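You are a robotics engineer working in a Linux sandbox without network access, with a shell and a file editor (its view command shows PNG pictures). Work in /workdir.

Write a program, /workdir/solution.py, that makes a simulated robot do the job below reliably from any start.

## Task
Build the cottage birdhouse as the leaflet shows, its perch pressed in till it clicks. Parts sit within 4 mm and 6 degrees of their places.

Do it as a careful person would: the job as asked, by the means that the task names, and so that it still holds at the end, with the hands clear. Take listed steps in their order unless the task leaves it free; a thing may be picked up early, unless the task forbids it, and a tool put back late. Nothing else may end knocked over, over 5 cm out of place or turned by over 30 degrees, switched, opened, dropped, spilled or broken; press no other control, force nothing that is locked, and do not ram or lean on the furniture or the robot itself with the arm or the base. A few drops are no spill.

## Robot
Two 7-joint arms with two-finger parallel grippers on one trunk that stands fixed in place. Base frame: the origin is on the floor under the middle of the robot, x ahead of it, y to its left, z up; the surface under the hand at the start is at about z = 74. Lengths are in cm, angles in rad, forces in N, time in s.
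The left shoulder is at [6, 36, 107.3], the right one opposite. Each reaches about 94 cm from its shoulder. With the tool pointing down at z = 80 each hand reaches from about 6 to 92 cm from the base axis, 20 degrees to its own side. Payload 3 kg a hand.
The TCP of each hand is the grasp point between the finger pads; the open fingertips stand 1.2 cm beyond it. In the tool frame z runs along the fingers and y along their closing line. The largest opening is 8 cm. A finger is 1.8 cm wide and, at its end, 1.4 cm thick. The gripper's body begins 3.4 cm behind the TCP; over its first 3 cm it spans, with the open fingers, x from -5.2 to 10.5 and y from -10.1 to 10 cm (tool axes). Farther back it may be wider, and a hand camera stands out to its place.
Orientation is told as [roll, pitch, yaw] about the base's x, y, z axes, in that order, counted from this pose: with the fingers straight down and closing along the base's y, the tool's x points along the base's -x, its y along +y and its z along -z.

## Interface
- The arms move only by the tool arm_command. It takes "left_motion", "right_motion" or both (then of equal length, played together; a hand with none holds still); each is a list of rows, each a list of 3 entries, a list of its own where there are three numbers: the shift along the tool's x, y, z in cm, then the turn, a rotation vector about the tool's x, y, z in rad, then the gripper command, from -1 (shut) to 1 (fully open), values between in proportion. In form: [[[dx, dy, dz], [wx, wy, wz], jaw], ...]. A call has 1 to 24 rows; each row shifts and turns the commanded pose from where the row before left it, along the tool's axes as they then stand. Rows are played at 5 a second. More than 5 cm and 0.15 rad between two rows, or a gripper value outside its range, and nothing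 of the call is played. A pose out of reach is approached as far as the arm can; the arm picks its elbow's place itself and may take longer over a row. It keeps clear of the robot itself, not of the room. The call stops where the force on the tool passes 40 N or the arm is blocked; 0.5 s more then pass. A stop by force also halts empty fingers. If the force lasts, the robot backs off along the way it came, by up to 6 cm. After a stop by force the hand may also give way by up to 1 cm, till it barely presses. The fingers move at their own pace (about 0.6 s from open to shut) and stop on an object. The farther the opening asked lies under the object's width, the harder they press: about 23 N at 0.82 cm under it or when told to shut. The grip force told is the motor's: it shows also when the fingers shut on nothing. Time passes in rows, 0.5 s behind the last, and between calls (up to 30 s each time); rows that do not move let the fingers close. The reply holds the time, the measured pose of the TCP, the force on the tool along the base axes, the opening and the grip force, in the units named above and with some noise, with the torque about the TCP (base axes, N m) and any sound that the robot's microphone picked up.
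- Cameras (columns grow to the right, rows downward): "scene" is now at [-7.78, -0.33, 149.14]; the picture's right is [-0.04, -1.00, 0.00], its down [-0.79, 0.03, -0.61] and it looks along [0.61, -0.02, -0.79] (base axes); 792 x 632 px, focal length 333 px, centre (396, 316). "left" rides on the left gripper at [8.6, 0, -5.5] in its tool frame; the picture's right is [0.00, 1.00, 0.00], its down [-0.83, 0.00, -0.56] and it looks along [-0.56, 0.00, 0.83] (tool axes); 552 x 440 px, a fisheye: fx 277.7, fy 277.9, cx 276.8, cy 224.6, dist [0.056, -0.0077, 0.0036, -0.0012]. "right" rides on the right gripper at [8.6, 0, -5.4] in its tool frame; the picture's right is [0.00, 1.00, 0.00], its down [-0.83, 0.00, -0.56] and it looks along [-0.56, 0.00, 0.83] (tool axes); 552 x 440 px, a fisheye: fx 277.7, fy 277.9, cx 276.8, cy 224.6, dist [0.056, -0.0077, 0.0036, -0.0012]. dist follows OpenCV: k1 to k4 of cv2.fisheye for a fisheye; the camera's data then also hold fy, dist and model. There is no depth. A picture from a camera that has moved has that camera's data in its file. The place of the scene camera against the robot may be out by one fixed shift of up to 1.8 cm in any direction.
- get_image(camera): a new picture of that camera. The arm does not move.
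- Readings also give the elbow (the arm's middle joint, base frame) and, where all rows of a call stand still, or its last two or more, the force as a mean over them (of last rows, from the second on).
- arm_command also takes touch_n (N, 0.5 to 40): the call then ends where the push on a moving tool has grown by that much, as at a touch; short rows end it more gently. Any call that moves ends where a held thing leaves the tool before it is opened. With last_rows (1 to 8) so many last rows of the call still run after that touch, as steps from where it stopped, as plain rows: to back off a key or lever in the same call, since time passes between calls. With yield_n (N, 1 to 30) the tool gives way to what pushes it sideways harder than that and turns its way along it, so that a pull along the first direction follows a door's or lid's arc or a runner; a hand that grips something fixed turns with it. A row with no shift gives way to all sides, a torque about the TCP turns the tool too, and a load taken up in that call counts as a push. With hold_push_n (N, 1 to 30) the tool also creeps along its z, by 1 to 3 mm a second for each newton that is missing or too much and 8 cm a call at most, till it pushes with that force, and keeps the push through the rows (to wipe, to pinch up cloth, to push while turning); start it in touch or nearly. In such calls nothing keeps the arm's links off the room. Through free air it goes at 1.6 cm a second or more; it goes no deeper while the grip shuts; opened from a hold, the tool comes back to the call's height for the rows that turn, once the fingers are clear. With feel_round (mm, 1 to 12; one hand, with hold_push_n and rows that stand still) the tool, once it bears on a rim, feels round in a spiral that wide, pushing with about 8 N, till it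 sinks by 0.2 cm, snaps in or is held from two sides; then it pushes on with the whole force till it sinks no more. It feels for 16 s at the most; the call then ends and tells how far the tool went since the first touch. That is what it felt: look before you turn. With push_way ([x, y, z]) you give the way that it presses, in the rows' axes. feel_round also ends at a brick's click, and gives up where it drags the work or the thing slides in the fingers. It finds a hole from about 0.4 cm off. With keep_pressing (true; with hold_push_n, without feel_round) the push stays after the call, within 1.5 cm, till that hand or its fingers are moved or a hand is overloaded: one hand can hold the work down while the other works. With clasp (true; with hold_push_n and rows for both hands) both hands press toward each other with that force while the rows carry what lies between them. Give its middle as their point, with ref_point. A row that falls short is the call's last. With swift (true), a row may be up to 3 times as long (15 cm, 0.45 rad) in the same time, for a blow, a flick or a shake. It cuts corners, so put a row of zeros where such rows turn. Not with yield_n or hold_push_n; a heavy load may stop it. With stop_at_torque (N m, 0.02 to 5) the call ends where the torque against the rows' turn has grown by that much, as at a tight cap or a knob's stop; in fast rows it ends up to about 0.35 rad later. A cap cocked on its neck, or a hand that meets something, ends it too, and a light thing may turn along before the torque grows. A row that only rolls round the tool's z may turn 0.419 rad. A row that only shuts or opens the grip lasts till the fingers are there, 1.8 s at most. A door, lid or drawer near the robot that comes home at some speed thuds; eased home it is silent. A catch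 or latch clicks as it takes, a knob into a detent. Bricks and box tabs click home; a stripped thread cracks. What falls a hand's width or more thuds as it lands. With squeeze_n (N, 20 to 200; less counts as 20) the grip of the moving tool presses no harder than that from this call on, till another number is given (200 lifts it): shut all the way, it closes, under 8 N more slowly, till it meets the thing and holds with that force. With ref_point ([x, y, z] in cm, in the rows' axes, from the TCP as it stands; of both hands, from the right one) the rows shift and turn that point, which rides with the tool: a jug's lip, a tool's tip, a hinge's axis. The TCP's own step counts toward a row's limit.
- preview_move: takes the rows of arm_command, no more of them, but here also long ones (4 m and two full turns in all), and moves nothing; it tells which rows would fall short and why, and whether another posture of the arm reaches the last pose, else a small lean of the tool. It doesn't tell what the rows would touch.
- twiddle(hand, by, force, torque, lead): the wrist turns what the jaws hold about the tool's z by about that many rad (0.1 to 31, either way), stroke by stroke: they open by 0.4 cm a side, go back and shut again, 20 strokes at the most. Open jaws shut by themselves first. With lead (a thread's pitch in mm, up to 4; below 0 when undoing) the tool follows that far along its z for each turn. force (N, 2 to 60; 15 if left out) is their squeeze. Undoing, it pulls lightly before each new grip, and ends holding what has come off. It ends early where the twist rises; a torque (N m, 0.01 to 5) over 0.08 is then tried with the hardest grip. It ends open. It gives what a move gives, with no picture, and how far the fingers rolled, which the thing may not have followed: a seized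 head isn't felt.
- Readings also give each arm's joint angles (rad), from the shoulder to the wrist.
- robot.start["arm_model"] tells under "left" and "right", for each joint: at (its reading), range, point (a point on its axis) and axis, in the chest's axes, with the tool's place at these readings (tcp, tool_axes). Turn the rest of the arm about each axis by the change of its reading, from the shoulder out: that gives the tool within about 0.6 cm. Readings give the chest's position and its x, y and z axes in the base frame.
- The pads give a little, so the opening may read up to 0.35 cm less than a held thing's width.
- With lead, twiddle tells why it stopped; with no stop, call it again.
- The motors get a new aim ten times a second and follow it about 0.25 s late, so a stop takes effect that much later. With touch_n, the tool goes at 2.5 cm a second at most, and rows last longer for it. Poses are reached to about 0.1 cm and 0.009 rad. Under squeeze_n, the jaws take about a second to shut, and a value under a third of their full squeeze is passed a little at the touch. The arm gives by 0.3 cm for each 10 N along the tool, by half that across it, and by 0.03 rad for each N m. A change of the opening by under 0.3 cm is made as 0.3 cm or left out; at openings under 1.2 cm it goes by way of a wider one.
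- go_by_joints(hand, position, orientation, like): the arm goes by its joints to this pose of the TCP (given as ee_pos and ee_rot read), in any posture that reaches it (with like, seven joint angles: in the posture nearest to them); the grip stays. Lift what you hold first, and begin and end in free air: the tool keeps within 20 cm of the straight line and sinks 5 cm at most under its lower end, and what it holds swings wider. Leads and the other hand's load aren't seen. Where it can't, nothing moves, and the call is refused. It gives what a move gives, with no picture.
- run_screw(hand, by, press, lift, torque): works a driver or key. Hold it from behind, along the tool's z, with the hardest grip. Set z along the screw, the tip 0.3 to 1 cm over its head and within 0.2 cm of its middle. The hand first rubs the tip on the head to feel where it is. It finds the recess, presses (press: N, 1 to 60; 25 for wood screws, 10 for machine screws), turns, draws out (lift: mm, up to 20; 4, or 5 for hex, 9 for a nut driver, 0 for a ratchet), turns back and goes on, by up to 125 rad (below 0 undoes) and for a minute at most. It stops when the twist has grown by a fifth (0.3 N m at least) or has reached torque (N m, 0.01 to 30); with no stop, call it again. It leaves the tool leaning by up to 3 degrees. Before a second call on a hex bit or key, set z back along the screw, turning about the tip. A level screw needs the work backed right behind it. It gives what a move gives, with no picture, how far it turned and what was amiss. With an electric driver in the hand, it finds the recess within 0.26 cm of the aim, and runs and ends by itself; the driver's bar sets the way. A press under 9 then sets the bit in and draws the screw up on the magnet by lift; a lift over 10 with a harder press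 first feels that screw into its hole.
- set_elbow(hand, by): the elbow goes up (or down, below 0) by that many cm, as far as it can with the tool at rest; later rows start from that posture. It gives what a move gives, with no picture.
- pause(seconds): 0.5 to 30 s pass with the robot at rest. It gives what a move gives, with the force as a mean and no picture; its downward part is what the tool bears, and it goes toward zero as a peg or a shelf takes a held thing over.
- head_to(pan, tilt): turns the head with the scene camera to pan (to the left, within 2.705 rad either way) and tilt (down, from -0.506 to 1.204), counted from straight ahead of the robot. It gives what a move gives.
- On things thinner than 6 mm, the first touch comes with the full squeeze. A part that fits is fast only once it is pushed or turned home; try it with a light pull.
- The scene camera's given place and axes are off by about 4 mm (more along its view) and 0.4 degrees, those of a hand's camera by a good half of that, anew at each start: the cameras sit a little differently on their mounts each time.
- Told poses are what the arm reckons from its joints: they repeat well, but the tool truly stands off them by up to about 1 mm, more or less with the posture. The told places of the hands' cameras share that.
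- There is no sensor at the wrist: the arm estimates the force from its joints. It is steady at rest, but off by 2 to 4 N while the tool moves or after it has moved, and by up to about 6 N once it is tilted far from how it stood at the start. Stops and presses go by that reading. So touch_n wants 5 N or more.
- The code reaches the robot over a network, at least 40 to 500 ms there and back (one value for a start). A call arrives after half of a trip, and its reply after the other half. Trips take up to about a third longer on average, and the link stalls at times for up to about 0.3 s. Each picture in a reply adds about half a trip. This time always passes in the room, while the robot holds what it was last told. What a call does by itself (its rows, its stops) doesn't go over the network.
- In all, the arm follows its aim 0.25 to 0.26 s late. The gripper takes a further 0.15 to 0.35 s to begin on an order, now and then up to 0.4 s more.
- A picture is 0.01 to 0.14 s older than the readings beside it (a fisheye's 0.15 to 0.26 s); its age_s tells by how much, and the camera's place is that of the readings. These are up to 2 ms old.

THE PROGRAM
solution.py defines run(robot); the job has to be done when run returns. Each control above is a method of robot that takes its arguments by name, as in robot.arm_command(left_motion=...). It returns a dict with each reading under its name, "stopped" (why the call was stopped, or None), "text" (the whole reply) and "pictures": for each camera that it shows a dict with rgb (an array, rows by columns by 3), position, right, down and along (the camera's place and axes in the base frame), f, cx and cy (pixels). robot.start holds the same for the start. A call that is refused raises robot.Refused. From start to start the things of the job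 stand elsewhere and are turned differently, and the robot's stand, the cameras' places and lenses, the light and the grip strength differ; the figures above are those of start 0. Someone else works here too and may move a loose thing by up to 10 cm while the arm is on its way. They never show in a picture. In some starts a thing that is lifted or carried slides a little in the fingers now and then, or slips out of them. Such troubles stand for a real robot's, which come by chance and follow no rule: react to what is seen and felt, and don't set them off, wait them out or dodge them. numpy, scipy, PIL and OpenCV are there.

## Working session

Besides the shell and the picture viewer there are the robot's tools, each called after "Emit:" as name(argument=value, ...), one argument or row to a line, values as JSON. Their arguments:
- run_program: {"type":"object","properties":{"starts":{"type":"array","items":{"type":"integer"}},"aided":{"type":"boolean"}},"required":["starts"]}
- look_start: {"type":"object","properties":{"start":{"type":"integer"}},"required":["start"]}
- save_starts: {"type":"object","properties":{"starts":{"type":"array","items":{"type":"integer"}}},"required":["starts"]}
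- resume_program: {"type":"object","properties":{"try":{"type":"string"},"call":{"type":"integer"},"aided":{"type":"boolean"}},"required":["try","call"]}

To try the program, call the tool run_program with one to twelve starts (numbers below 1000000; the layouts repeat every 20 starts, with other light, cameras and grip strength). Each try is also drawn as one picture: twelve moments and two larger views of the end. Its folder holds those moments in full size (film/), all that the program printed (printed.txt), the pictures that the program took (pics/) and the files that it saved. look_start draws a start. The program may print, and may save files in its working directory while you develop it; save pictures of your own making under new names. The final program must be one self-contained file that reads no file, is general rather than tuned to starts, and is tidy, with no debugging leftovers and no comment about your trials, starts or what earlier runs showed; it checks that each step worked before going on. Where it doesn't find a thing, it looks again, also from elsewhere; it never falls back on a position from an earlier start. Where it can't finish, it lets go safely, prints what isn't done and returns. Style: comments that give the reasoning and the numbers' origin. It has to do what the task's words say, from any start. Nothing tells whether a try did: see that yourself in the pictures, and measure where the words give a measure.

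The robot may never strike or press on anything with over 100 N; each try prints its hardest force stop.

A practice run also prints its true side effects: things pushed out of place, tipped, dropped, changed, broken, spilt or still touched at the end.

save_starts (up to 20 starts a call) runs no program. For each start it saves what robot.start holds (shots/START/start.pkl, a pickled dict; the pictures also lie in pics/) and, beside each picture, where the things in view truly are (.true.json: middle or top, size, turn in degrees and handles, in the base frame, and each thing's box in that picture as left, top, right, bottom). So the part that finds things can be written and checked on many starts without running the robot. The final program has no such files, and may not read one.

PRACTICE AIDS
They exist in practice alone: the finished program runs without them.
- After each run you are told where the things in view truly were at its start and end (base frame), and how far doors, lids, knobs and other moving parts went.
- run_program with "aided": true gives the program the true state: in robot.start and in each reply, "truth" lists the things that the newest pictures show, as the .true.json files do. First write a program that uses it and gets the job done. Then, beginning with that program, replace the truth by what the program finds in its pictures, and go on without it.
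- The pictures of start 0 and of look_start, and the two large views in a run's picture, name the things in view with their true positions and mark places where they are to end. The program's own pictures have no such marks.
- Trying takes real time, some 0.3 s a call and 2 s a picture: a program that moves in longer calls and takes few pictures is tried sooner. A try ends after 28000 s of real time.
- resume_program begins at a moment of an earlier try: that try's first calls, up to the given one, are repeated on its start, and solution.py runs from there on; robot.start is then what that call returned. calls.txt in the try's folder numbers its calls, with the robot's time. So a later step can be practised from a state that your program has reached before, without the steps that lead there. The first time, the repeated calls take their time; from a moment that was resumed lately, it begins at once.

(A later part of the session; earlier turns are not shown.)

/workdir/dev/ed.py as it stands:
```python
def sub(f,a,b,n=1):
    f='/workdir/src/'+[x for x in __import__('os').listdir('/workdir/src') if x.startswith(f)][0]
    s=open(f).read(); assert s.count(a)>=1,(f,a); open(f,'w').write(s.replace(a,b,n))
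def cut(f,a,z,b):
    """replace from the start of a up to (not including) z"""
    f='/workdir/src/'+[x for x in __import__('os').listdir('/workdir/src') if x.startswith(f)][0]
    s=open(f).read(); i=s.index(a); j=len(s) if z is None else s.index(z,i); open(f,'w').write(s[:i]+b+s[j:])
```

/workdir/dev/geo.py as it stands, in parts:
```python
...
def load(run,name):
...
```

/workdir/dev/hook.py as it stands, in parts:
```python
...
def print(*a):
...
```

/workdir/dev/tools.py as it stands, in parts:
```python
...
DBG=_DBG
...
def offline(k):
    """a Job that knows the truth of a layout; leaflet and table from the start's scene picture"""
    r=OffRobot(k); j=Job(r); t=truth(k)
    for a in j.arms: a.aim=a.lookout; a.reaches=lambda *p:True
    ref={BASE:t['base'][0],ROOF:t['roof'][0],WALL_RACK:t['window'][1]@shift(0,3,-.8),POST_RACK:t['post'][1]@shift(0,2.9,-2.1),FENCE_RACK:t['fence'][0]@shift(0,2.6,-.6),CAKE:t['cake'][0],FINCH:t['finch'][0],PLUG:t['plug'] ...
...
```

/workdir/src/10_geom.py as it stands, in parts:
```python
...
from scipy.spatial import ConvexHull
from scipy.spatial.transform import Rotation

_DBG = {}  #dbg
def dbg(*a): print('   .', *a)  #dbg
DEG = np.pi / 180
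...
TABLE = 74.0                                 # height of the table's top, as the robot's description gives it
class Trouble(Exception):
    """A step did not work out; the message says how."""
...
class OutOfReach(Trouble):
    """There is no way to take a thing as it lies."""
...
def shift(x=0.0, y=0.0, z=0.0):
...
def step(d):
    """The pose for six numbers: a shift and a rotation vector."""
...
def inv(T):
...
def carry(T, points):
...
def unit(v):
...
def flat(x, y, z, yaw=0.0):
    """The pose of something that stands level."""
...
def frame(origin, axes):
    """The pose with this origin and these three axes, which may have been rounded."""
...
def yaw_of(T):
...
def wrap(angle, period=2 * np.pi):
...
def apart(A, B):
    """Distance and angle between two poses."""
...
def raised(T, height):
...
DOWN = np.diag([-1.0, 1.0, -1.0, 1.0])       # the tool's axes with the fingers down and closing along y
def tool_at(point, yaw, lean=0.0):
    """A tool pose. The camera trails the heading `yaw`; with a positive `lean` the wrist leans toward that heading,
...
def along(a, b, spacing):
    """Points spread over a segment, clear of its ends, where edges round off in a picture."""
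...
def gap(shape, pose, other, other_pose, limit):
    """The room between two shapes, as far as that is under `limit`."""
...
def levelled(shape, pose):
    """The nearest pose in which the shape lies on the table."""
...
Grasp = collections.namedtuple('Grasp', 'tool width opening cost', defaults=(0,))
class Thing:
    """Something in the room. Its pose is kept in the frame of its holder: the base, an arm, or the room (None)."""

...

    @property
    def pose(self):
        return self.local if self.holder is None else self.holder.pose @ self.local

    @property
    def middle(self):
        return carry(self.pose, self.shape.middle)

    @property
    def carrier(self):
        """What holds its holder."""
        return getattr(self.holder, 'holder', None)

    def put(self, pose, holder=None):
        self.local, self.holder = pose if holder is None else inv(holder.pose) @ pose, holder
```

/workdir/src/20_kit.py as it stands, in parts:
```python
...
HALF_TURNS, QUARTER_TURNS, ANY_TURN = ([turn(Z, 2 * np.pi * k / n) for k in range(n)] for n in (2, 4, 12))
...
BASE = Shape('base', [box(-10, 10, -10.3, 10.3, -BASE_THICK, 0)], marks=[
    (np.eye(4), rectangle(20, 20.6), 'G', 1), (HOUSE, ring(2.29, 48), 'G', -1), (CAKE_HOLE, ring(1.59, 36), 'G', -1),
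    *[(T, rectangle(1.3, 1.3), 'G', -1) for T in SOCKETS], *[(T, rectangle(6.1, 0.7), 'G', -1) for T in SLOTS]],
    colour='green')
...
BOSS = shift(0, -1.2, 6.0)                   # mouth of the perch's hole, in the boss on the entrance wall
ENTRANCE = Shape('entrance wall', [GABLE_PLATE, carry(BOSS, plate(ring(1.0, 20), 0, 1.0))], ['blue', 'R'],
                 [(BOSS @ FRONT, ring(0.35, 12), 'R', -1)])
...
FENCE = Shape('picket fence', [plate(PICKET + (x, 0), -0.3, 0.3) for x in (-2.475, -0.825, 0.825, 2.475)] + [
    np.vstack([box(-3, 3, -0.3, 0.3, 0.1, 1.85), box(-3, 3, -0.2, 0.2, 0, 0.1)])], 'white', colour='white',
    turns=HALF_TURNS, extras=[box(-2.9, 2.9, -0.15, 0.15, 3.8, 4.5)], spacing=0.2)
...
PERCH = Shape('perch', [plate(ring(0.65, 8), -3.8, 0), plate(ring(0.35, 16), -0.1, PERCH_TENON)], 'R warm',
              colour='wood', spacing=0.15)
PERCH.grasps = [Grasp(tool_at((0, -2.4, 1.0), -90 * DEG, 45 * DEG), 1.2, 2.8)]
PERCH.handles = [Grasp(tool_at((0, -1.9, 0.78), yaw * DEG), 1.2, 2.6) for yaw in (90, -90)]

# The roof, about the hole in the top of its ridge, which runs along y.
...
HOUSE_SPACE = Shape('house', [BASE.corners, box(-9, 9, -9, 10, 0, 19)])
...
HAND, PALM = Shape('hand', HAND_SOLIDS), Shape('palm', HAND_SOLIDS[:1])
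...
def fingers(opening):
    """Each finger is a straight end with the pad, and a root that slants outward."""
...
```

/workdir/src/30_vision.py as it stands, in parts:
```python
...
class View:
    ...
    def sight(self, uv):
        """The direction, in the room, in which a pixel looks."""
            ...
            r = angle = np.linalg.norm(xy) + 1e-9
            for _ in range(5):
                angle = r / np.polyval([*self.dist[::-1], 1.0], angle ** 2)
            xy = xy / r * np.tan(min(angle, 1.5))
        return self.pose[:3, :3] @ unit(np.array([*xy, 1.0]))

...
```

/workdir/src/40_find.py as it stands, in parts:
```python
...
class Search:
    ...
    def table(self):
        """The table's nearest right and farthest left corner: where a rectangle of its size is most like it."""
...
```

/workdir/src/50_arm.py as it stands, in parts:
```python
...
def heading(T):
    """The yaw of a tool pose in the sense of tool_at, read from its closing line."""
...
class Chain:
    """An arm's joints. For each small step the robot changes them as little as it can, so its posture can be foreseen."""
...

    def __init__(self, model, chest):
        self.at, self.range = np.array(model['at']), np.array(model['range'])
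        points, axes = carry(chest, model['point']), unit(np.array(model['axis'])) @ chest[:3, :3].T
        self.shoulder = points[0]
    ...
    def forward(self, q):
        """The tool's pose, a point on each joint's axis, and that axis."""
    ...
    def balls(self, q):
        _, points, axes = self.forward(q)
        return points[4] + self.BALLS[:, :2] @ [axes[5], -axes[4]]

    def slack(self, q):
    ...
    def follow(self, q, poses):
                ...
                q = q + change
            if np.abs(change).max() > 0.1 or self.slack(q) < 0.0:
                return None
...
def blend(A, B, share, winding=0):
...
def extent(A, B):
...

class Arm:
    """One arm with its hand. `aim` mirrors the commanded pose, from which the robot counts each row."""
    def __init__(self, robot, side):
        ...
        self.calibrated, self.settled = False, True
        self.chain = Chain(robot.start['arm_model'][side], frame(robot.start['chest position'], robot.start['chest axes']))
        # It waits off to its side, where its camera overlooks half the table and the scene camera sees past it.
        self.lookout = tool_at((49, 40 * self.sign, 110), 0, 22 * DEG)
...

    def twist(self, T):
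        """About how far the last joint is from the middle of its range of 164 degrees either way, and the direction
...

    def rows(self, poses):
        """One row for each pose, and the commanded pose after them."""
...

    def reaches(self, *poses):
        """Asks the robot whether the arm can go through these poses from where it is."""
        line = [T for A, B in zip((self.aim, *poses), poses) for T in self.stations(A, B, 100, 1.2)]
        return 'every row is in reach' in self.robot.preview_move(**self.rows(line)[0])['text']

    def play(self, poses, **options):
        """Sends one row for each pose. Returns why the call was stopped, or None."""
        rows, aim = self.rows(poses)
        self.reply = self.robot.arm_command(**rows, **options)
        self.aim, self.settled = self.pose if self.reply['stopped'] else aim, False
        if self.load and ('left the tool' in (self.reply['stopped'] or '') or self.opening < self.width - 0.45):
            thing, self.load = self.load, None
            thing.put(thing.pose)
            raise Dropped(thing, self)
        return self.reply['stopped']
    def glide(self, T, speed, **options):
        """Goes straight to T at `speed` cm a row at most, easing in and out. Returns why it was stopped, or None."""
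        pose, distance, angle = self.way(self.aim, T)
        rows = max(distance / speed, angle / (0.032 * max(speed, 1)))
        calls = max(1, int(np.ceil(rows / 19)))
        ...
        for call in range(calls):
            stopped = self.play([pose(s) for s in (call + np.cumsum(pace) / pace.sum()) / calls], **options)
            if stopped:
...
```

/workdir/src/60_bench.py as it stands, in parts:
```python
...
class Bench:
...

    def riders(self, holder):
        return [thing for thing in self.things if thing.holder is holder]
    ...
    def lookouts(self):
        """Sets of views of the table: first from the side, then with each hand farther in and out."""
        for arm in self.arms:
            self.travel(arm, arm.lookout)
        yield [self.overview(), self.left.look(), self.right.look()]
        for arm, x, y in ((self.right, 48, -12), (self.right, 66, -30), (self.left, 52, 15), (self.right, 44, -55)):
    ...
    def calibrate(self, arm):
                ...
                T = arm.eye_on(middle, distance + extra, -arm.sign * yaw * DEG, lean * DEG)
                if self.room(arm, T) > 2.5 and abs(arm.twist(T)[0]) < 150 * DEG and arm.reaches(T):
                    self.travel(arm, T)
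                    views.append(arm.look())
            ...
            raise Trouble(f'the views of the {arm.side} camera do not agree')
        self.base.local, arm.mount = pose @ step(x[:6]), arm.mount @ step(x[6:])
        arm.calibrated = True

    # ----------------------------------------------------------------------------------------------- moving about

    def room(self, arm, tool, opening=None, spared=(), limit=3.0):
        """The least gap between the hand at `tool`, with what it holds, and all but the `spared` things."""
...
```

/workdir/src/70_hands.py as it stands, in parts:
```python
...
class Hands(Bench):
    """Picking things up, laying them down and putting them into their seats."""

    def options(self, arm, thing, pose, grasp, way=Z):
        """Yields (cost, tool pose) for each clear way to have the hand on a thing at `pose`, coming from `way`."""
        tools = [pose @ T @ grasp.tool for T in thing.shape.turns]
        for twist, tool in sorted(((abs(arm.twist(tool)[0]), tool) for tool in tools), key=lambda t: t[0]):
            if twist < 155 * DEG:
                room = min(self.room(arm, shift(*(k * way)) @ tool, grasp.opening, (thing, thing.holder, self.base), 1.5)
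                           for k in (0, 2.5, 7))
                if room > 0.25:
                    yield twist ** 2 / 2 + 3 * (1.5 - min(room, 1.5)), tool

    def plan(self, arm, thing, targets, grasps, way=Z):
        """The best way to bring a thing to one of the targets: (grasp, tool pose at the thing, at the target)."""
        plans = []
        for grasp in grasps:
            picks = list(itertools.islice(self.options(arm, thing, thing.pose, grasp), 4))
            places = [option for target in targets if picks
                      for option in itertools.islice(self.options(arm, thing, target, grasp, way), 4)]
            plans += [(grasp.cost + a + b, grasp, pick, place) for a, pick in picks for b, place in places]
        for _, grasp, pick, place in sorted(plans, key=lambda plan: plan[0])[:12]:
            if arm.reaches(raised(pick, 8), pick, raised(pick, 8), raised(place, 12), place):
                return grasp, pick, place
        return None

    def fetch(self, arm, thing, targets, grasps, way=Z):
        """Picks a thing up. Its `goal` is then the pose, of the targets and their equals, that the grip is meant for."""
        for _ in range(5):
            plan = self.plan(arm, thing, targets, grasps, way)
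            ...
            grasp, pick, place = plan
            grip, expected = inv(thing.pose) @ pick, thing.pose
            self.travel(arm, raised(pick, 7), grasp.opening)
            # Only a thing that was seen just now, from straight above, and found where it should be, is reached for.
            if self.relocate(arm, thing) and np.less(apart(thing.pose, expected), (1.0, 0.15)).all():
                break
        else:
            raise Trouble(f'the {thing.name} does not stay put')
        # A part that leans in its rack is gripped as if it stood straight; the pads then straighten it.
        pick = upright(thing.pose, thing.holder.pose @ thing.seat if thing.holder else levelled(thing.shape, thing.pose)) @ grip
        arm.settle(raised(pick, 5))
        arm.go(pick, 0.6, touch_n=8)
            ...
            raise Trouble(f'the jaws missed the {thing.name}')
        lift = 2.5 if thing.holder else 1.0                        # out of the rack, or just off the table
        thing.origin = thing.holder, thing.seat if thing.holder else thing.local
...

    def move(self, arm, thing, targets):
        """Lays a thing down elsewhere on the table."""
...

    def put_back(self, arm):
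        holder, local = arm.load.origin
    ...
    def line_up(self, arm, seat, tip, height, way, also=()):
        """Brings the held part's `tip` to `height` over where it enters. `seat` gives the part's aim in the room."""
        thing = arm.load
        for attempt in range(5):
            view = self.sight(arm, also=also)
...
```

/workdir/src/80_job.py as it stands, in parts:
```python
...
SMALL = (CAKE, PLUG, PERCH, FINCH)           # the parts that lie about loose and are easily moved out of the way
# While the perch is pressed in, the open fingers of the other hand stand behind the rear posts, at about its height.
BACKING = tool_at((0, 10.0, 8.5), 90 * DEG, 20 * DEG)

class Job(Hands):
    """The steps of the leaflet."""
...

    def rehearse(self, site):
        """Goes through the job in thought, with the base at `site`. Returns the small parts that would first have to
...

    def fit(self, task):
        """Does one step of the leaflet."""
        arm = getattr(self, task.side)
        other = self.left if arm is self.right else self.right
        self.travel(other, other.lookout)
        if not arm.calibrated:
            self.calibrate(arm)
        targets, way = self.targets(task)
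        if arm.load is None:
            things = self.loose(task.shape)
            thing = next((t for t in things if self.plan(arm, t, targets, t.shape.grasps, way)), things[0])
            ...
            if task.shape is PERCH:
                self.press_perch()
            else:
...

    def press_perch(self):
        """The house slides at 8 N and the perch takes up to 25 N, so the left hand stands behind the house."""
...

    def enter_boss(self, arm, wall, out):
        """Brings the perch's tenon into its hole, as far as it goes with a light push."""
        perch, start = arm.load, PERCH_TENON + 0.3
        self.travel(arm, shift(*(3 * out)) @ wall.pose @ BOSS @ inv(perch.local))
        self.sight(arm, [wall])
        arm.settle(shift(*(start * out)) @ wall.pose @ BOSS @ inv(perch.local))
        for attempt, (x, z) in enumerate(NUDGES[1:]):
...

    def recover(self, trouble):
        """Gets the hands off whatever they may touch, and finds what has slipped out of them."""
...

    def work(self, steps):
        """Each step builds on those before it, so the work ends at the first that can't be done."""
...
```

View /workdir/view/a.png

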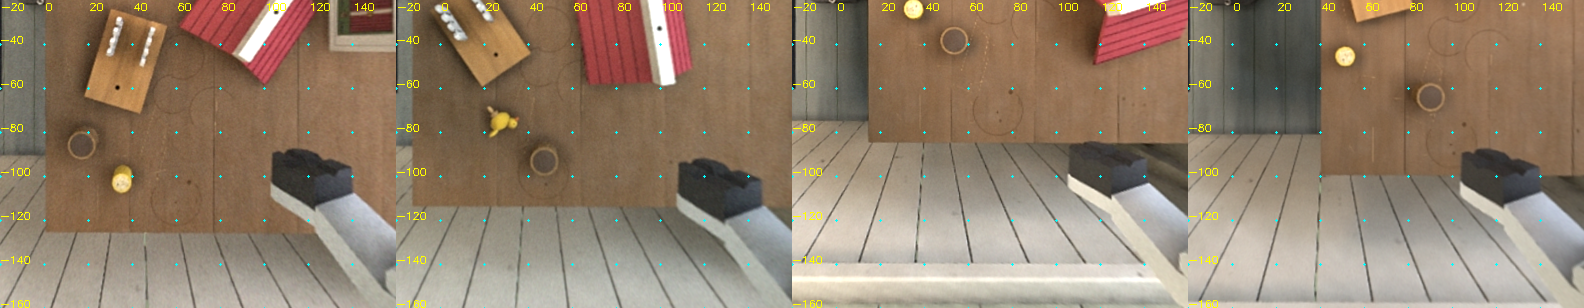

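```bash
cd /workdir; cat > /tmp/e.py <<'EOF'
exec(open('/workdir/dev/ed.py').read())
sub('50','''    def __init__(self, model, chest):
        self.at, self.range = np.array(model['at']), np.array(model['range'])
''','''    def __init__(self, model, chest, sign):
        self.at, self.range, self.sign = np.array(model['at']), np.array(model['range']), sign
''')
sub('50','''        return points[4] + self.BALLS[:, :2] @ [axes[5], -axes[4]]
''','''        return points[4] + self.sign * self.BALLS[:, :2] @ [-axes[5], axes[4]]   # one arm mirrors the other
''')
sub('50','''self.slack(q) < 0.0:''','''self.slack(q) < -0.15:''')
sub('50','''        self.chain = Chain(robot.start['arm_model'][side], frame(robot.start['chest position'], robot.start['chest axes']))
''','''        chest = frame(robot.start['chest position'], robot.start['chest axes'])
        self.chain, self.postures = Chain(robot.start['arm_model'][side], chest, self.sign), {}
''')
sub('50','''class Arm:''','''# A way from one pose to another: its corners, (pose, joint angles) all along the part where it crosses over things, the
# joint angles at its end, and the least slack of the joints on it.
Arch = collections.namedtuple('Arch', 'path crossing joints slack')


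class Arm:''')
cut('50','    def twist(self','    def rows(','''    @property
    def joints(self):
        return self.reading('joint angles')

    def lifted(self, T, height):
        """T, raised to `height` as far as the arm reaches. By its model, the wrist's middle lies 20.7 behind the TCP
        and 8.8 aside, and gets 72 from the shoulder."""
        for rise in np.arange(height - T[2, 3], 0, -1.0):
            wrist = carry(raised(T, rise), (0, 0, -20.7)) - self.chain.shoulder
            if np.linalg.norm(wrist - 8.8 * unit(wrist - T[:3, 2] * (wrist @ T[:3, 2]))) < 71:
                return raised(T, rise)
        return T

    def arch(self, q, start, goal, height):
        """The way up from `start`, across at `height` and down to `goal`, or None. It turns the short way round,
        unless the last joint gets near its stop and the long way is better."""
        A, B, best = self.lifted(start, height), self.lifted(goal, height), None
        for winding in (0, 1):
            if winding and (best and best.slack > 0.2 or abs(wrap(heading(B) - heading(A))) < 60 * DEG):
                break
            M = self.lifted(blend(A, B, 0.5, winding), height)
            path = [A, B] if max(apart(M, blend(A, B, 0.5))) < 0.5 else [A, M, B]
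            up, across, down = stations([start, A]), stations(path), stations([B, goal])
            track = self.chain.follow(q, up + across + down)
            if track:
                slack = min(self.chain.slack(q) for q in track[len(up):])
                if best is None or slack > best.slack + 0.05:
                    best = Arch(path, list(zip(across, track[len(up):])), track[-1], slack)
        return best

    def posture(self, T):
        """The joint angles in which the arm would come down to T from its lookout, or None if it would be cramped."""
        key = T.round(2).tobytes()
        if key not in self.postures:
            arch = self.arch(self.home, self.lookout, T, T[2, 3] + 8)
            self.postures[key] = arch.joints if arch and arch.slack > 0.03 else None
        return self.postures[key]

''')
cut('50','    def reaches(','    def play(','''    def reaches(self, *poses):
        """Asks the robot, which also keeps clear of itself, whether the arm can go through these poses."""
        text = self.robot.preview_move(**self.rows(stations([self.aim, *poses], 100, 1.6))[0])['text']
        if 'every row' not in text: dbg('preview', text[:230])  #dbg
        return 'every row is in reach' in text

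    def go_home(self):
        """Goes by its joints to the lookout, and into the plain posture there."""
        angles = Rotation.from_matrix(self.lookout[:3, :3] @ DOWN[:3, :3]).as_euler('xyz')
        self.reply = self.robot.go_by_joints(hand=self.side, position=self.lookout[:3, 3].tolist(),
                                             orientation=angles.tolist(), like=self.home.tolist())
        self.aim, self.settled = self.pose if self.reply['stopped'] else self.lookout, False

''')
sub('50','''        pose, distance, angle = self.way(self.aim, T)
''','''        start, (distance, angle) = self.aim, extent(self.aim, T)
''')
sub('50','''self.play([pose(s) for s in (call''','''self.play([blend(start, T, s) for s in (call''')
sub('60','''        for arm in self.arms:
            self.travel(arm, arm.lookout)
''','''        for arm in self.arms:
            self.park(arm)
''')
sub('60','''            self.travel(arm, arm.lookout)
            yield [view]''','''            self.park(arm)
            yield [view]''')
sub('60','''                if self.room(arm, T) > 2.5 and abs(arm.twist(T)[0]) < 150 * DEG and arm.reaches(T):
''','''                if arm.posture(T) is not None and self.room(arm, T, arm.posture(T)) > 2.5:
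''')
cut('60','    def room(',None,'''    def room(self, arm, tool, joints=None, opening=None, spared=(), limit=3.0):
        """The least gap between the hand at `tool`, with what it holds, and all but the `spared` things. With `joints`,
        wrist and forearm count too. The wall of the porch stands 20 cm beside the table."""
        bodies = [(HAND, tool), (fingers(arm.opening if opening is None else opening), tool)]
        if arm.load:
            bodies += [(t.shape, tool @ inv(arm.pose) @ t.pose) for t in [arm.load] + self.riders(arm.load)]
        other = self.partner(arm)
        others = [(t.shape, t.pose) for t in self.things if t not in spared and arm not in (t.holder, t.carrier)]
        others.append((HAND, other.aim))
        corners = carry(tool, HAND.corners)
        gaps = [gap(*body, *other, limit) for body in bodies for other in others]
        gaps += [corners[:, 2].min() - TABLE] + ([corners[:, 1].min() - self.table[0, 1] + 16] if self.things else [])
        if joints is not None:
            balls, radii = arm.chain.balls(joints), Chain.BALLS[:, 2]
            gaps += [(balls[:, 2] - radii).min() - TABLE, (cdist(other.chain.balls(other.joints), balls) - radii - radii[:, None]).min()]
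            gaps += [(cdist(carry(pose, shape.skin), balls) - radii).min() for shape, pose in others
                     if (cdist([carry(pose, shape.middle)], balls) - radii).min() < shape.radius + limit]
        return min(limit, *gaps)

    def travel(self, arm, goal, opening=None):
        """Goes up, across at the lowest height that clears everything by 2 cm, and down to `goal`."""
        start = arm.aim
        # From high up it comes down to 8 cm over the goal on the way, as the arm reaches farther there.
        for height in np.arange(max(min(start[2, 3], goal[2, 3] + 8), goal[2, 3]), 126, 2.0):
            arch = arm.arch(arm.joints, start, goal, height)
            if arch and all(self.room(arm, T, q, opening) > 2 for T, q in [(arch.path[0], None)] + arch.crossing):
                break
        else:
            raise Trouble(f'there is no clear way for the {arm.side} hand')
        arm.go(arch.path[0], slack=1.5)
        if opening is not None:
            arm.set_jaws(opening)
        for T in arch.path[1:]:
            arm.go(T, slack=1.5)
        arm.go(goal)
        dbg('joints', (arm.joints - arch.joints).round(2), round(arch.slack, 2)) if np.abs(arm.joints - arch.joints).max() > .25 else 0  #dbg

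    def park(self, arm):
        """Takes a hand to its lookout. Turning to and fro lets the elbow wander, so that is set right there, too."""
        if max(apart(arm.aim, arm.lookout)) > 0.2:
            try:
                self.travel(arm, arm.lookout)
            except Dropped:
                raise
            except Trouble:                  # no straight way leads out of this posture, but one by the joints does
                arm.glide(arm.lifted(arm.aim, 112), 2.0, touch_n=10)
                arm.go_home()
        if np.abs(arm.joints - arm.home).max() > 0.2 and not arm.load:
            arm.go_home()
''')
sub('60','''    def riders(self''','''    def partner(self, arm):
        return self.left if arm is self.right else self.right

    def riders(self''')
sub('10','from scipy.spatial.transform','from scipy.spatial.distance import cdist\nfrom scipy.spatial.transform')
cut('70','    def options(','    def fetch(','''    def options(self, arm, thing, pose, grasp, way=Z):
        """Yields (cost, tool pose) for each clear way to have the hand on a thing at `pose`, coming from `way`."""
        spared = (thing, thing.holder, self.base)
        for tool in sorted((pose @ T @ grasp.tool for T in thing.shape.turns), key=lambda T: abs(heading(T))):
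            room = min(self.room(arm, shift(*(k * way)) @ tool, None, grasp.opening, spared, 1.5) for k in (0, 2.5, 7))
            q = arm.posture(tool) if room > 0.25 else None
            if q is not None and self.room(arm, tool, q, grasp.opening, spared, 1.5) >= min(room, 1.0):
                failures = sum(np.less(apart(tool, T), (2.0, 0.3)).all() for T in self.failures)
                yield np.sum((q - arm.home) ** 2) / 4 + 5 * max(0.4 - arm.chain.slack(q), 0) + 3 * (1.5 - room + failures), tool

    def plan(self, arm, thing, targets, grasps, way=Z):
        """The best way to bring a thing to one of the targets: (grasp, tool pose at the thing, at the target)."""
        plans = []
        for grasp in grasps:
            picks = list(itertools.islice(self.options(arm, thing, thing.pose, grasp), 6))
            places = [option for target in targets if picks
                      for option in itertools.islice(self.options(arm, thing, target, grasp, way), 6)]
            plans += [(grasp.cost + a + b, grasp, pick, place) for a, pick in picks for b, place in places]
        for _, grasp, pick, place in sorted(plans, key=lambda plan: plan[0])[:12]:
            there = arm.arch(arm.joints, arm.aim, pick, pick[2, 3] + 8)
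            on = there and arm.arch(there.joints, pick, place, max(pick[2, 3], place[2, 3]) + 8)
            if on and on.slack > 0 and arm.reaches(*there.path, pick, *on.path, place):
                return grasp, pick, place
        return None

''')
sub('70','''    """Picking things up, laying them down and putting them into their seats."""
''','''    """Picking things up, laying them down and putting them into their seats."""

    def __init__(self, robot):
        super().__init__(robot)
        self.failures = []                   # tool poses that did not work out; others are tried before them
''')
EOF
python3 /tmp/e.py; grep -n "twist\|self.room(\|arm.way\|\.stations" src/*.py
```

```text
src/50_arm.py:23:        self.twists = np.zeros((7, 4, 4))
src/50_arm.py:24:        self.twists[:, :3, :3], self.twists[:, :3, 3] = np.cross(np.eye(3), axes[:, None]), np.cross(points, axes)
src/50_arm.py:30:        turns = np.eye(4) + np.sin(angle) * self.twists + (1 - np.cos(angle)) * self.twists @ self.twists
src/60_bench.py:158:                if arm.posture(T) is not None and self.room(arm, T, arm.posture(T)) > 2.5:
src/60_bench.py:202:            if arch and all(self.room(arm, T, q, opening) > 2 for T, q in [(arch.path[0], None)] + arch.crossing):
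src/70_hands.py:20:            room = min(self.room(arm, shift(*(k * way)) @ tool, None, grasp.opening, spared, 1.5) for k in (0, 2.5, 7))
src/70_hands.py:22:            if q is not None and self.room(arm, tool, q, grasp.opening, spared, 1.5) >= min(room, 1.0):
src/80_job.py:49:                if not grasps or task.shape is PERCH and self.room(self.left, site @ BACKING, 8, self.riders(self.base)) < 1.5:
src/80_job.py:94:            abs(arm.twist(T @ U @ grasp.tool)[0]) for U in thing.shape.turns for grasp in thing.shape.grasps) ** 2)
```

```bash
cd /workdir; cat > /tmp/e.py <<'EOF'
exec(open('/workdir/dev/ed.py').read())
sub('70','''        for _ in range(5):
            plan = self.plan(arm, thing, targets, grasps, way)
''','''        if not arm.calibrated:
            self.calibrate(arm)
        for _ in range(5):
            plan = self.plan(arm, thing, targets, grasps, way)
''')
sub('70','''            grip, expected = inv(thing.pose) @ pick, thing.pose
''','''            grip, expected = inv(thing.pose) @ pick, thing.pose
            self.failures.append(pick)
''')
sub('70','''            if self.relocate(arm, thing) and np.less(apart(thing.pose, expected), (1.0, 0.15)).all():
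                break
''','''            if self.relocate(arm, thing) and np.less(apart(thing.pose, expected), (1.0, 0.15)).all():
                break
            self.failures.pop()
''')
sub('70','''        lift = 2.5 if thing.holder''','''        self.failures.pop()
        lift = 2.5 if thing.holder''')
cut('70','    def move(','    def put_back(','''    def move(self, thing, targets):
        """Lays a thing down elsewhere on the table, with the nearer arm that can."""
        grasps = thing.shape.handles or thing.shape.grasps
        for arm in sorted(self.arms, key=lambda arm: -arm.sign * (thing.middle[1] - 10)):
            self.park(self.partner(arm))
            self.park(arm)
            if self.plan(arm, thing, targets, grasps):
                self.fetch(arm, thing, targets, grasps)
                self.lay_down(arm, thing.goal)
                self.relocate(arm, thing)
                return
        raise OutOfReach(f'there is no way to move the {thing.name}')

    def lay_down(self, arm, pose, holder=None):
        """Lowers the held thing to a pose on the table, or in its rack, and lets go of it there."""
        height = 2.5 if holder else 1.0
        self.travel(arm, raised(pose, height) @ inv(arm.load.local))
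        for x, y in NUDGES[1:] if holder else NUDGES[:1]:
            arm.go(raised(pose @ shift(x, y), height) @ inv(arm.load.local), 0.8)
            if arm.feel(-Z, height + 0.05, 0.2, 7) < 0.4:
                break
        self.release(arm, holder)

''')
sub('60','''        self.base.local, arm.mount = pose @ step(x[:6]), arm.mount @ step(x[6:])
        arm.calibrated = True
''','''        self.base.local, arm.mount = pose @ step(x[:6]), arm.mount @ step(x[6:])
        arm.calibrated = True
        self.park(arm)
''')
cut('80',"# While the perch is pressed in",'class Job','''# While the perch is pressed in, the open fingers of the other hand stand behind the rear posts, at about its height. That
# hand leans away from the gable, and less so where the arm would not reach. It comes down from HOVER.
BACKINGS = [tool_at((0, 10.0, 8.5), 90 * DEG, lean * DEG) for lean in (20, 12)]
HOVER = shift(0, 1.0, 7)


''')
cut('80','    def rehearse(','    def fit(','''    def backing(self, arm):
        """The pose, in the base's frame, in which that arm can back the house; None if there is none."""
        for T in BACKINGS:
            tool, above = self.base.pose @ T, self.base.pose @ HOVER @ T
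            if arm.posture(above) is not None and arm.posture(tool) is not None and self.room(
                    arm, tool, arm.posture(tool), 8, self.riders(self.base)) > 1.5:
                return T
        return None

    def able(self, task, thing):
        """Yields each arm that can get a step's part to its seat, the handier first, with the grasps that allow it."""
        targets, way = self.targets(task)
        for arm in sorted(self.arms, key=lambda arm: arm.side != task.side):
            if task.shape is not PERCH or self.backing(self.partner(arm)) is not None:
                grasps = [grasp for grasp in task.shape.grasps if any(self.options(arm, thing, targets[0], grasp, way))]
                if grasps:
                    yield arm, grasps

    def can_take(self, arm, thing, grasps):
        return any(any(self.options(arm, thing, thing.pose, grasp)) for grasp in grasps)

    def rehearse(self, site):
        """Goes through the job in thought, with the base at `site`. Returns the small parts that would first have to
        be moved, or None if the hands would lack room in any case."""
        before, everything = [(thing, thing.local, thing.holder) for thing in self.things], self.things
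        blocking = [t for t in everything if t.shape in SMALL and gap(BASE, site, t.shape, t.pose, 1.5) < 1.5]
        self.base.local, self.things = site, [thing for thing in everything if thing not in blocking]
        try:
            for task in STEPS:
                things = [t for t in everything if t.shape is task.shape and t.holder is not self.base]
                thing = next((t for arm, grasps in self.able(task, things[0]) for t in things
                              if t in blocking or self.can_take(arm, t, grasps)), None)
                if thing is None:
                    if task.shape not in SMALL or not any(self.able(task, things[0])):
                        _DBG['why'] = task.shape.name, any(self.able(task, things[0]))  #dbg
                        return None
                    thing = things[0]
                    blocking.append(thing)
                thing.local, thing.holder = task.seat, self.base
                self.things += [thing] * (thing not in self.things)
            return blocking
        finally:
            self.things = everything
            for thing, local, holder in before:
                thing.local, thing.holder = local, holder

    def choose_site(self):
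        """The perch goes in from the front, so the base has to face the robot, where both arms reach well: that is
        round x = 52, y = -2. Returns the site and the parts that have to be moved first."""
        here = levelled(BASE, self.base.pose)
        sites = [here] + [flat(x, y, here[2, 3], yaw * DEG) for x in range(44, 68, 2) for y in range(-24, 14, 2)
                          for yaw in (-90, -102, -78)]
        small = [thing for thing in self.things if thing.shape in SMALL]
        movable = [t for t in small if any(self.can_take(arm, t, t.shape.handles or t.shape.grasps) for arm in self.arms)]
        ranked = []
        for site in sites:
            x, y, askew = *site[:2, 3], abs(wrap(yaw_of(site) + 90 * DEG))
            if askew < 16 * DEG and self.fits(self.base, site, 1.5, SMALL):
                ranked.append((np.hypot(x - 52, y + 2) / 5 + askew / (8 * DEG) + (site is not here), site))
        best, cost = None, np.inf
        for price, site in sorted(ranked, key=lambda r: r[0]):
            # Moving a part aside counts as much as 10 cm off the best place. A near thing is not worth more thought.
            if price + 2 * sum(gap(BASE, site, t.shape, t.pose, 1.5) < 1.5 for t in small) < cost - 1:
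                blocking = self.rehearse(site)
                if blocking is not None and set(blocking) <= set(movable) and price + 2 * len(blocking) < cost:
                    best, cost = (site, blocking), price + 2 * len(blocking)
        if best is None:
            raise Trouble('there is no room for the house')
        return best

    def set_aside(self, thing, site):
        """Lays a part where it is in nobody's way, and can easily be taken when the house stands at `site`."""
        task, house = next(task for task in STEPS if task.shape is thing.shape), Thing(HOUSE_SPACE, site)
        arm, rest = getattr(self, task.side), levelled(thing.shape, thing.pose)
        spots = [flat(x, y * arm.sign, 0, yaw * DEG) @ shift(*-carry(rest, thing.shape.middle)[:2]) @ rest
                 for x in range(36, 72, 3) for y in range(-9, 62, 3) for yaw in range(0, 360, 45)]
        # It is best not carried far, and turned so that the hand can come with little turn of its wrist.
        spots.sort(key=lambda T: apart(T, rest)[0] / 10 + apart(T, rest)[1] / 2 + min(
            heading(T @ U @ grasp.tool) ** 2 for U in thing.shape.turns[:4] for grasp in thing.shape.grasps))
        self.things.append(house)
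        good = list(itertools.islice((T for T in spots if self.fits(thing, T, 3.0) and any(
            cost < 3 for grasp in thing.shape.grasps for cost, _ in self.options(arm, thing, T, grasp))), 6))
        self.things.remove(house)
        self.move(thing, good)

    def place_base(self):
        for arm in self.arms:
            self.retire(arm)
        site, blocking = self.choose_site()
        dbg('site', site[:2, 3], round(yaw_of(site) / DEG), [t.name for t in blocking])  #dbg
        for thing in blocking:
            self.set_aside(thing, site)
        for _ in range(4):
            distance, angle = apart(self.base.pose, site)
            if distance < 0.8 and angle < 4 * DEG:
                return
            try:
                self.move(self.base, [site])
            except OutOfReach:               # the wrist can't do a half turn in one go; the base is square enough for two
                self.move(self.base, [site @ T for T in QUARTER_TURNS[1::2]])
        raise Trouble('the base does not get to its place')

    def take(self, task):
        """Picks up a part for a step, and returns the arm that holds it."""
        for arm in self.arms:
            self.park(arm)
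        targets, way = self.targets(task)
        for attempt in range(2):
            things = self.loose(task.shape)
            for arm, grasps in self.able(task, things[0]):
                for thing in things:
                    if self.plan(arm, thing, targets, grasps, way):
                        self.fetch(arm, thing, targets, grasps, way)
                        return arm
            if attempt or things[0].holder:
                raise OutOfReach(f'there is no way to take the {task.shape.name}')
            self.set_aside(things[0], self.base.pose)

''')
cut('80','''        arm = getattr(self, task.side)
        other =''','''        thing = arm.load
        seat''','''        arm = next((arm for arm in self.arms if arm.load), None) or self.take(task)
        way = self.targets(task)[1]
''')
sub('80','self.press_perch()','self.press_perch(arm)')
cut('80','    def press_perch(','    def enter_boss(','''    def press_perch(self, arm):
        """The house slides at 8 N and the perch takes up to 25 N, so the other hand stands behind the house."""
        helper, wall = self.partner(arm), self.every(ENTRANCE)[0]
        out = -self.base.pose[:3, 1]
        self.travel(arm, shift(*(4 * out)) @ wall.pose @ BOSS @ inv(arm.load.local))
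        self.sight(arm, [wall])
        backing, out = self.backing(helper), -self.base.pose[:3, 1]
        if backing is None:
            raise Trouble('the house can not be backed where it stands')
        self.travel(helper, self.base.pose @ HOVER @ backing, 8)
        try:
            helper.go(self.base.pose @ shift(0, 1.0, 0) @ backing, 0.6, touch_n=7)
            helper.go(self.base.pose @ backing, 0.3)
            self.enter_boss(arm, wall, out)
            # Steps of 2 mm add about 5 N each. The robot would stop by itself at 40 N.
            rest = arm.reading('force') @ out - 7
            for _ in range(14):
                if arm.heard('snap', 'click') or arm.reading('force') @ out - rest > 32:
                    break
                arm.glide(shift(*(-0.2 * out)) @ arm.aim, 0.2)
                dbg('press', arm.pose[:3, 3], arm.reading('force'), arm.reply[helper.side + '_force'], arm.opening)  #dbg
            if not arm.heard('snap', 'click'):
                arm.feel_round(-out, 30)
            self.clicked = arm.heard('snap', 'click')
            # It is let go where it is: any pull on a perch that is fast would take the wall along.
            arm.glide(shift(*(0.3 * out)) @ arm.pose, 0.2)
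            self.release(arm, self.base, out, 3)
        finally:
            helper.glide(shift(*(-1.0 * out)) @ helper.aim, 0.5)
            helper.glide(helper.lifted(helper.aim, helper.aim[2, 3] + 9), 2.0)
            self.park(helper)

''')
sub('80','''        self.travel(arm, shift(*(3 * out)) @ wall.pose @ BOSS @ inv(perch.local))
        self.sight(arm, [wall])
        arm.settle''','''        arm.settle''')
cut('80','    def recover(','    def work(','''    def recover(self, trouble, afresh):
        """Gets the hands off whatever they may touch, and finds what has slipped out of them. To begin `afresh`, a
        part is put back, and will be taken in another way."""
        for arm in self.arms:
            if arm.pose[2, 3] < TABLE + 25:
                arm.glide(arm.lifted(arm.aim, arm.aim[2, 3] + 6), 1.0, touch_n=10)
            if arm.load and afresh:
                self.failures.append(arm.load.goal @ inv(arm.load.local))
                self.put_back(arm)
        if isinstance(trouble, Dropped):
            trouble.arm.grip(8)
            self.search_for(trouble.arm, trouble.thing)

    def attempt(self, name, action, tries=7):
        """Tries a step till it has worked. Tells whether it has."""
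        trouble = None
        for k in range(tries):
            try:
                if trouble:
                    self.recover(trouble, k % 3 == 0)
                action()
                return True
            except (Trouble, self.robot.Refused) as error:
                print(f'{name}: {error}')
                trouble = error
        return False

    def retire(self, arm):
        """Takes a hand out of the way; what it still holds goes back to where it came from."""
        if arm.load:
            self.put_back(arm)
        self.park(arm)

''')
sub('20','''PERCH.handles = [Grasp(tool_at((0, -1.9, 0.78), yaw * DEG), 1.2, 2.6) for yaw in (90, -90)]
''','''PERCH.handles = [Grasp(tool_at((0, -1.9, 0.78), yaw * DEG), 1.2, 2.6) for yaw in (90, -90)] + [
    Grasp(tool_at((0, -1.5, 0.78), yaw * DEG), 4.6, 6.2, cost=2) for yaw in (0, 180)]
''')
EOF
python3 /tmp/e.py; python3 - <<'EOF'
s=open('/workdir/dev/tools.py').read()
s=s.replace("for a in j.arms: a.aim=a.lookout; a.reaches=lambda *p:True","for a in j.arms: a.aim=a.lookout; a.reaches=lambda *p:True; a.reply=dict(a.reply); a.reply[a.side+'_joint angles']=a.home")
open('/workdir/dev/tools.py','w').write(s)
EOF
cat > dev/t8.py <<'EOF'
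# offline dry run of planning and travel on the true layouts
exec(open('/workdir/dev/tools.py').read())
import io,contextlib
def dbg(*a): pass
class Sim(Job):
    pass
def rig(j):
    for a in j.arms:
        def go(T,speed=4,slack=.5,a=a,**k):
            tr=a.chain.follow(a.joints,stations([a.aim,T],2,.1))
            if tr is None: raise Trouble('kinematics')
            a.aim=T; a.reply[a.side+'_joint angles']=tr[-1]; a.reply[a.side+'_ee_pos']=T[:3,3]; a.reply[a.side+'_ee_rot']=Rotation.from_matrix(T[:3,:3]@DOWN[:3,:3]).as_euler('xyz')
            j.least=min(j.least,min(a.chain.slack(q) for q in tr))
        def grip(o,a=a): a.reply[a.side+'_grip_width']=o or j.w
        def home(a=a): a.aim=a.lookout; a.reply[a.side+'_joint angles']=a.home
        a.go=a.glide=a.settle=go; a.grip=grip; a.go_home=home; a.calibrated=True; go(a.lookout)
        a.feel=lambda way,l,s,f,go=go,a=a:(go(shift(*(way*(l-.05)))@a.aim),0)[1]
        a.heard=lambda *s:True
    plan=j.plan
    def p(*a,**k):
        r=plan(*a,**k)
        if r: j.w=r[0].width; j.g=r[0]
        return r
    j.plan=p; j.relocate=lambda *a:True; j.sight=lambda *a,**k:None; j.line_up=lambda *a,**k:None; j.enter_boss=lambda arm,wall,out:arm.go(wall.pose@BOSS@inv(arm.load.local))
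    def in_seat(arm,thing,seat): thing.holder,thing.local,thing.seat=j.base,seat,seat; j.used=arm.side; return True
    j.in_seat=in_seat
    cs=j.choose_site
    def c():
        t=time.time(); s,b=cs(); print('site',s[:2,3].round(),round(yaw_of(s)/DEG),[x.name[-5:] for x in b],'%.0fs'%(time.time()-t),end=' '); return s,b
    j.choose_site=c
def dry(k,j=None):
    j=j or offline(k); j.least=9; rig(j); print(k,end=': ')
    for (name,act),task in zip(j.steps()[1:],[None]+STEPS):
        j.least=9
        try: act()
        except Trouble as e: print('FAIL',name,e,DBG.get('why'),end=''); break
        if task and j.used!=task.side: print(f'[{name}: {j.used}]',end=' ')
        if j.least<.03: print(f'({name} slack {j.least:.2f})',end=' ')
    print(flush=True); return j
if __name__=='__main__':
    for k in map(int,sys.argv[1:]): dry(k)
EOF
time (python3 dev/t8.py 0 1 2 3 4 5 6 7 8 9 > /tmp/a.txt 2>&1 & python3 dev/t8.py 10 11 12 13 14 15 16 17 18 19 > /tmp/b.txt 2>&1; wait); cat /tmp/a.txt /tmp/b.txt | cut -c1-260
```

```text
0: site [52.  0.] -90 ['finch'] 1s [picket fence 1: left] FAIL picket fence 2 there is no way to take the picket fence None
1: site [58. -4.] -90 [] 6s FAIL perch kinematics ('picket fence', True)
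2: site [52. -4.] -90 [] 1s (perch slack -0.11) FAIL picket fence 1 kinematics ('picket fence', True)
3: site [56. -8.] -90 ['finch'] 2s [picket fence 1: left] [picket fence 2: left] 
4: site [52. -2.] -90 ['perch'] 1s [picket fence 1: left] 
5: site [52. -4.] -90 ['perch'] 6s FAIL picket fence 1 there is no clear way for the left hand ('picket fence', True)
6: site [52. -2.] -90 ['perch'] 1s [picket fence 1: left] 
7: site [54. -2.] -90 ['finch', 'perch'] 2s FAIL picket fence 1 there is no clear way for the left hand ('perch', False)
8: site [52.  0.] -90 ['finch'] 3s [perch: left] [picket fence 1: left] FAIL picket fence 2 there is no way to take the picket fence ('perch', False)
9: site [52. -2.] -90 ['perch'] 1s FAIL picket fence 1 there is no clear way for the left hand ('perch', False)
10: FAIL base there is no room for the house ('perch', False)
11: site [52. -4.] -90 [] 1s FAIL picket fence 1 there is no way to take the picket fence ('perch', False)
12: site [52.  2.] -90 ['finch'] 4s FAIL picket fence 1 there is no clear way for the left hand ('perch', False)
13: site [52. -2.] -90 ['finch', 'perch'] 1s [picket fence 1: left] FAIL picket fence 2 there is no way to take the picket fence ('perch', False)
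14: site [62. -4.] -78 ['finch'] 14s [perch: left] FAIL finch there is no way to take the finch ('corner post', True)
15: site [52. -4.] -90 ['finch', 'perch'] 3s [picket fence 1: left] FAIL picket fence 2 there is no clear way for the left hand ('perch', False)
16: site [52. -2.] -90 ['perch'] 5s [picket fence 1: left] FAIL picket fence 2 there is no way to take the picket fence ('perch', False)
17: site [ 64. -12.] -90 ['finch'] 10s FAIL corner post 1 there is no clear way for the right hand ('corner post', True)
18: site [52. -2.] -90 ['perch'] 1s (base slack -0.04) [picket fence 1: left] [finch: left] 
19: site [52. -2.] -90 [] 1s [picket fence 1: left] FAIL picket fence 2 there is no way to take the picket fence ('corner post', True)
real	1m52.871s
user	2m43.635s
sys	0m0.183s
```

```bash
cd /workdir; cat > /tmp/d.py <<'EOF'
import sys; sys.argv=['x']; __name__='m'
exec(open('/workdir/dev/t8.py').read())
def upto(k,stop):
    j=offline(k); j.least=9; rig(j)
    for name,act in j.steps()[1:]:
        if stop in name: break
        act()
    for a in j.arms: j.park(a)
    return j
def why(j,arm,thing,pose,g,way=Z):
    sp=(thing,thing.holder,j.base)
    for T in thing.shape.turns:
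        tool=pose@T@g.tool; ar=arm.arch(arm.home,arm.lookout,tool,tool[2,3]+8)
        print('  ',arm.side,tool[:3,3].round(),'h %d'%(heading(tool)/DEG),'room',[round(j.room(arm,shift(*(k*way))@tool,None,g.opening,sp,1.5),2) for k in (0,2.5,7)],ar and (ar.joints.round(2),round(ar.slack,2),round(j.room(arm,tool,ar.joints,g.opening,sp,1.5),2)))
if __name__=='m' and len(sys.argv)==1 and not os.environ.get('LIB'):
  for k in (4,2):
    j=upto(k,'fence 1'); print()
    for f in j.every(FENCE):
        for g in FENCE.grasps[:1]: why(j,j.right,f,f.pose,g)
    for s in STEPS[11:13]: why(j,j.right,f,j.base.pose@s.seat,g)
EOF
python3 /tmp/d.py
```

```text
site [52. -2.] -90 ['perch'] 1s 
   right [ 38. -20.  80.] h 9 room [1.5, 1.5, 1.5] None
   right [ 38. -20.  80.] h -171 room [1.5, 1.5, 1.5] (array([ 0.73,  0.23, -0.26,  2.61,  0.27,  0.66, -3.08]), np.float64(0.27), 1.5)
   right [ 43. -19.  80.] h 9 room [1.5, 1.5, 1.5] None
   right [ 43. -19.  80.] h -171 room [np.float64(1.47), 1.5, 1.5] (array([ 0.57,  0.32, -0.15,  2.45,  0.21,  0.72, -3.06]), np.float64(0.37), np.float64(1.47))
   right [44. -8. 80.] h 0 room [np.float64(0.39), np.float64(0.4), 1.5] None
   right [44. -8. 80.] h 180 room [np.float64(-0.96), np.float64(-0.25), np.float64(0.57)] (array([ 0.56,  0.41,  0.03,  2.27,  0.26,  0.77, -2.77]), np.float64(0.44), np.float64(-0.96))
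   right [44.  4. 80.] h 0 room [np.float64(0.39), np.float64(0.4), 1.5] (array([ 0.51,  0.5 ,  0.27,  2.23, -1.17,  0.39,  1.83]), np.float64(0.25), np.float64(0.39))
   right [44.  4. 80.] h 180 room [np.float64(-0.96), np.float64(-0.25), np.float64(0.57)] (array([ 0.55,  0.58,  0.21,  2.  ,  0.16,  0.84, -2.52]), np.float64(0.51), np.float64(-0.96))
site [52. -4.] -90 [] 1s Traceback (most recent call last):
  File "/workdir/src/60_bench.py", line 219, in park
    self.travel(arm, arm.lookout)
    ~~~~~~~~~~~^^^^^^^^^^^^^^^^^^
  File "/workdir/src/60_bench.py", line 206, in travel
    raise Trouble(f'there is no clear way for the {arm.side} hand')
m.Trouble: there is no clear way for the right hand

During handling of the above exception, another exception occurred:

Traceback (most recent call last):
  File "/tmp/d.py", line 17, in <module>
    j=upto(k,'fence 1'); print()
  File "/tmp/d.py", line 8, in upto
    for a in j.arms: j.park(a)
                     ~~~~~~^^^
  File "/workdir/src/60_bench.py", line 223, in park
    arm.glide(arm.lifted(arm.aim, 112), 2.0, touch_n=10)
    ~~~~~~~~~^^^^^^^^^^^^^^^^^^^^^^^^^^^^^^^^^^^^^^^^^^^
  File "<string>", line 11, in go
m.Trouble: kinematics
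```

```bash
cd /workdir; cat > /tmp/d2.py <<'EOF'
exec(open('/workdir/dev/tools.py').read())
j=offline(4); a=j.right; c=a.chain
def swivel(q):
    _,P,_=c.forward(q); n=unit(P[4]-P[0]); up=unit(Z-n*(n@Z)); e=P[3]-P[0]; return np.arctan2(e@np.cross(n,up),e@up)
def nullmove(q,d):
    T=c.forward(q)[0]; U,P,A=c.forward(q); J=np.hstack([np.cross(A,U[:3,3]-P)/100,A]).T; N=np.linalg.svd(J)[2][-1]
    return c.follow(q+d*N*np.sign(N@nullmove.ref),[T])[-1],N*np.sign(N@nullmove.ref)
homes=[]
for sg in (1,-1):
    q=a.home; nullmove.ref=sg*np.array([1,0,-1,0,0,0,0.])
    for i in range(70):
        q,nullmove.ref=nullmove(q,.05)
        if i%10==9: print(sg,q.round(2),round(swivel(q)/DEG),c.forward(q)[1][3].round()); homes.append(q)
EOF
python3 /tmp/d2.py
```

```text
1 [ 0.32 -0.14 -0.38  2.1  -0.07  1.56 -0.03] 3 [ 10. -38. 140.]
1 [ 0.68 -0.17 -0.72  2.09 -0.12  1.57  0.02] 8 [ 10. -40. 139.]
1 [ 1.04 -0.27 -1.03  2.09 -0.2   1.58  0.1 ] 15 [ 10. -43. 139.]
1 [ 1.33 -0.49 -1.23  2.08 -0.38  1.65  0.28] 31 [ 11. -50. 136.]
1 [ 1.51 -0.81 -1.26  2.05 -0.59  1.79  0.5 ] 52 [ 13. -58. 131.]
1 [ 1.66 -1.14 -1.21  2.01 -0.78  1.98  0.71] 74 [ 16. -63. 123.]
1 [ 1.81 -1.45 -1.1   1.97 -0.94  2.21  0.89] 96 [ 21. -64. 115.]
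-1 [-0.4  -0.13  0.3   2.1   0.    1.56 -0.1 ] -3 [ 10. -35. 140.]
-1 [-0.76 -0.16  0.64  2.1   0.05  1.56 -0.15] -6 [ 10. -33. 140.]
-1 [-1.12 -0.24  0.97  2.09  0.12  1.57 -0.22] -13 [ 11. -30. 139.]
-1 [-1.43 -0.43  1.2   2.09  0.27  1.6  -0.38] -27 [ 12. -25. 137.]
-1 [-1.63 -0.74  1.27  2.06  0.49  1.71 -0.61] -47 [ 15. -17. 132.]
-1 [-1.78 -1.06  1.23  2.03  0.69  1.89 -0.82] -69 [ 19. -12. 125.]
-1 [-1.93 -1.38  1.14  1.99  0.87  2.1  -1.01] -91 [ 24. -10. 117.]
```

```bash
cd /workdir; cat >> /tmp/d2.py <<'EOF'
print()
T=tool_at((44,-8,80),0,-20*DEG)
for h in (a.home,homes[3],homes[4]):
    q=h; print('home',h.round(2))
    S=stations([a.lookout,raised(T,8),T],2.5,.12)
    for i,P in enumerate(S):
        c.slack=lambda q:1
        t=c.follow(q,[P])
        if t is None: print('singular'); break
        q=t[-1]
        if i%5==0 or i==len(S)-1: print('  ',P[:3,3].round(),q.round(2),round(swivel(q)/DEG),c.forward(q)[1][3].round())
EOF
python3 /tmp/d2.py | tail -n +15
```

```text
home [-0.04 -0.13 -0.04  2.1  -0.03  1.56 -0.07]
   [ 49. -38. 109.] [-0.02 -0.16 -0.02  2.17 -0.02  1.47 -0.03] 0 [  9. -36. 140.]
   [ 47. -28. 102.] [ 0.08 -0.26  0.1   2.48  0.05  1.03  0.15] -2 [  6. -35. 140.]
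   [ 46. -18.  95.] [ 0.16 -0.19  0.29  2.66  0.    0.55  0.44] -3 [  8. -33. 140.]
   [44. -8. 88.] [ 0.11  0.11  0.46  2.58 -0.98  0.28  1.48] 3 [ 16. -31. 138.]
   [44. -8. 80.] [ 0.21  0.38  0.32  2.45 -1.5   0.28  1.94] 7 [ 24. -30. 134.]
home [ 1.33 -0.49 -1.23  2.08 -0.38  1.65  0.28]
   [ 49. -38. 109.] [ 1.31 -0.52 -1.18  2.15 -0.39  1.56  0.33] 32 [ 10. -50. 136.]
   [ 47. -28. 102.] [ 1.3  -0.54 -1.05  2.46 -0.48  1.13  0.57] 29 [  9. -50. 137.]
   [ 46. -18.  95.] [ 1.42 -0.32 -1.03  2.64 -0.56  0.63  0.84] 16 [ 12. -43. 139.]
   [44. -8. 88.] [ 1.58  0.15 -0.96  2.64 -0.55  0.16  1.17] -7 [ 13. -26. 138.]
   [44. -8. 80.] [ 1.33  0.44 -0.66  2.61 -0.35 -0.09  1.1 ] -16 [ 16. -18. 133.]
home [ 1.51 -0.81 -1.26  2.05 -0.59  1.79  0.5 ]
   [ 49. -38. 109.] [ 1.5  -0.82 -1.24  2.12 -0.6   1.71  0.55] 52 [ 12. -58. 131.]
   [ 47. -28. 102.] [ 1.52 -0.83 -1.21  2.43 -0.74  1.3   0.79] 48 [ 13. -58. 131.]
   [ 46. -18.  95.] [ 1.72 -0.64 -1.33  2.59 -0.95  0.86  1.11] 36 [ 17. -52. 134.]
   [44. -8. 88.] [ 2.5  -0.31 -1.93  2.54 -1.26  0.48  1.65] 17 [ 21. -37. 137.]
   [44. -8. 80.] [ 2.76 -0.57 -2.23  2.45 -1.66  0.57  1.94] 26 [ 28. -38. 131.]
```

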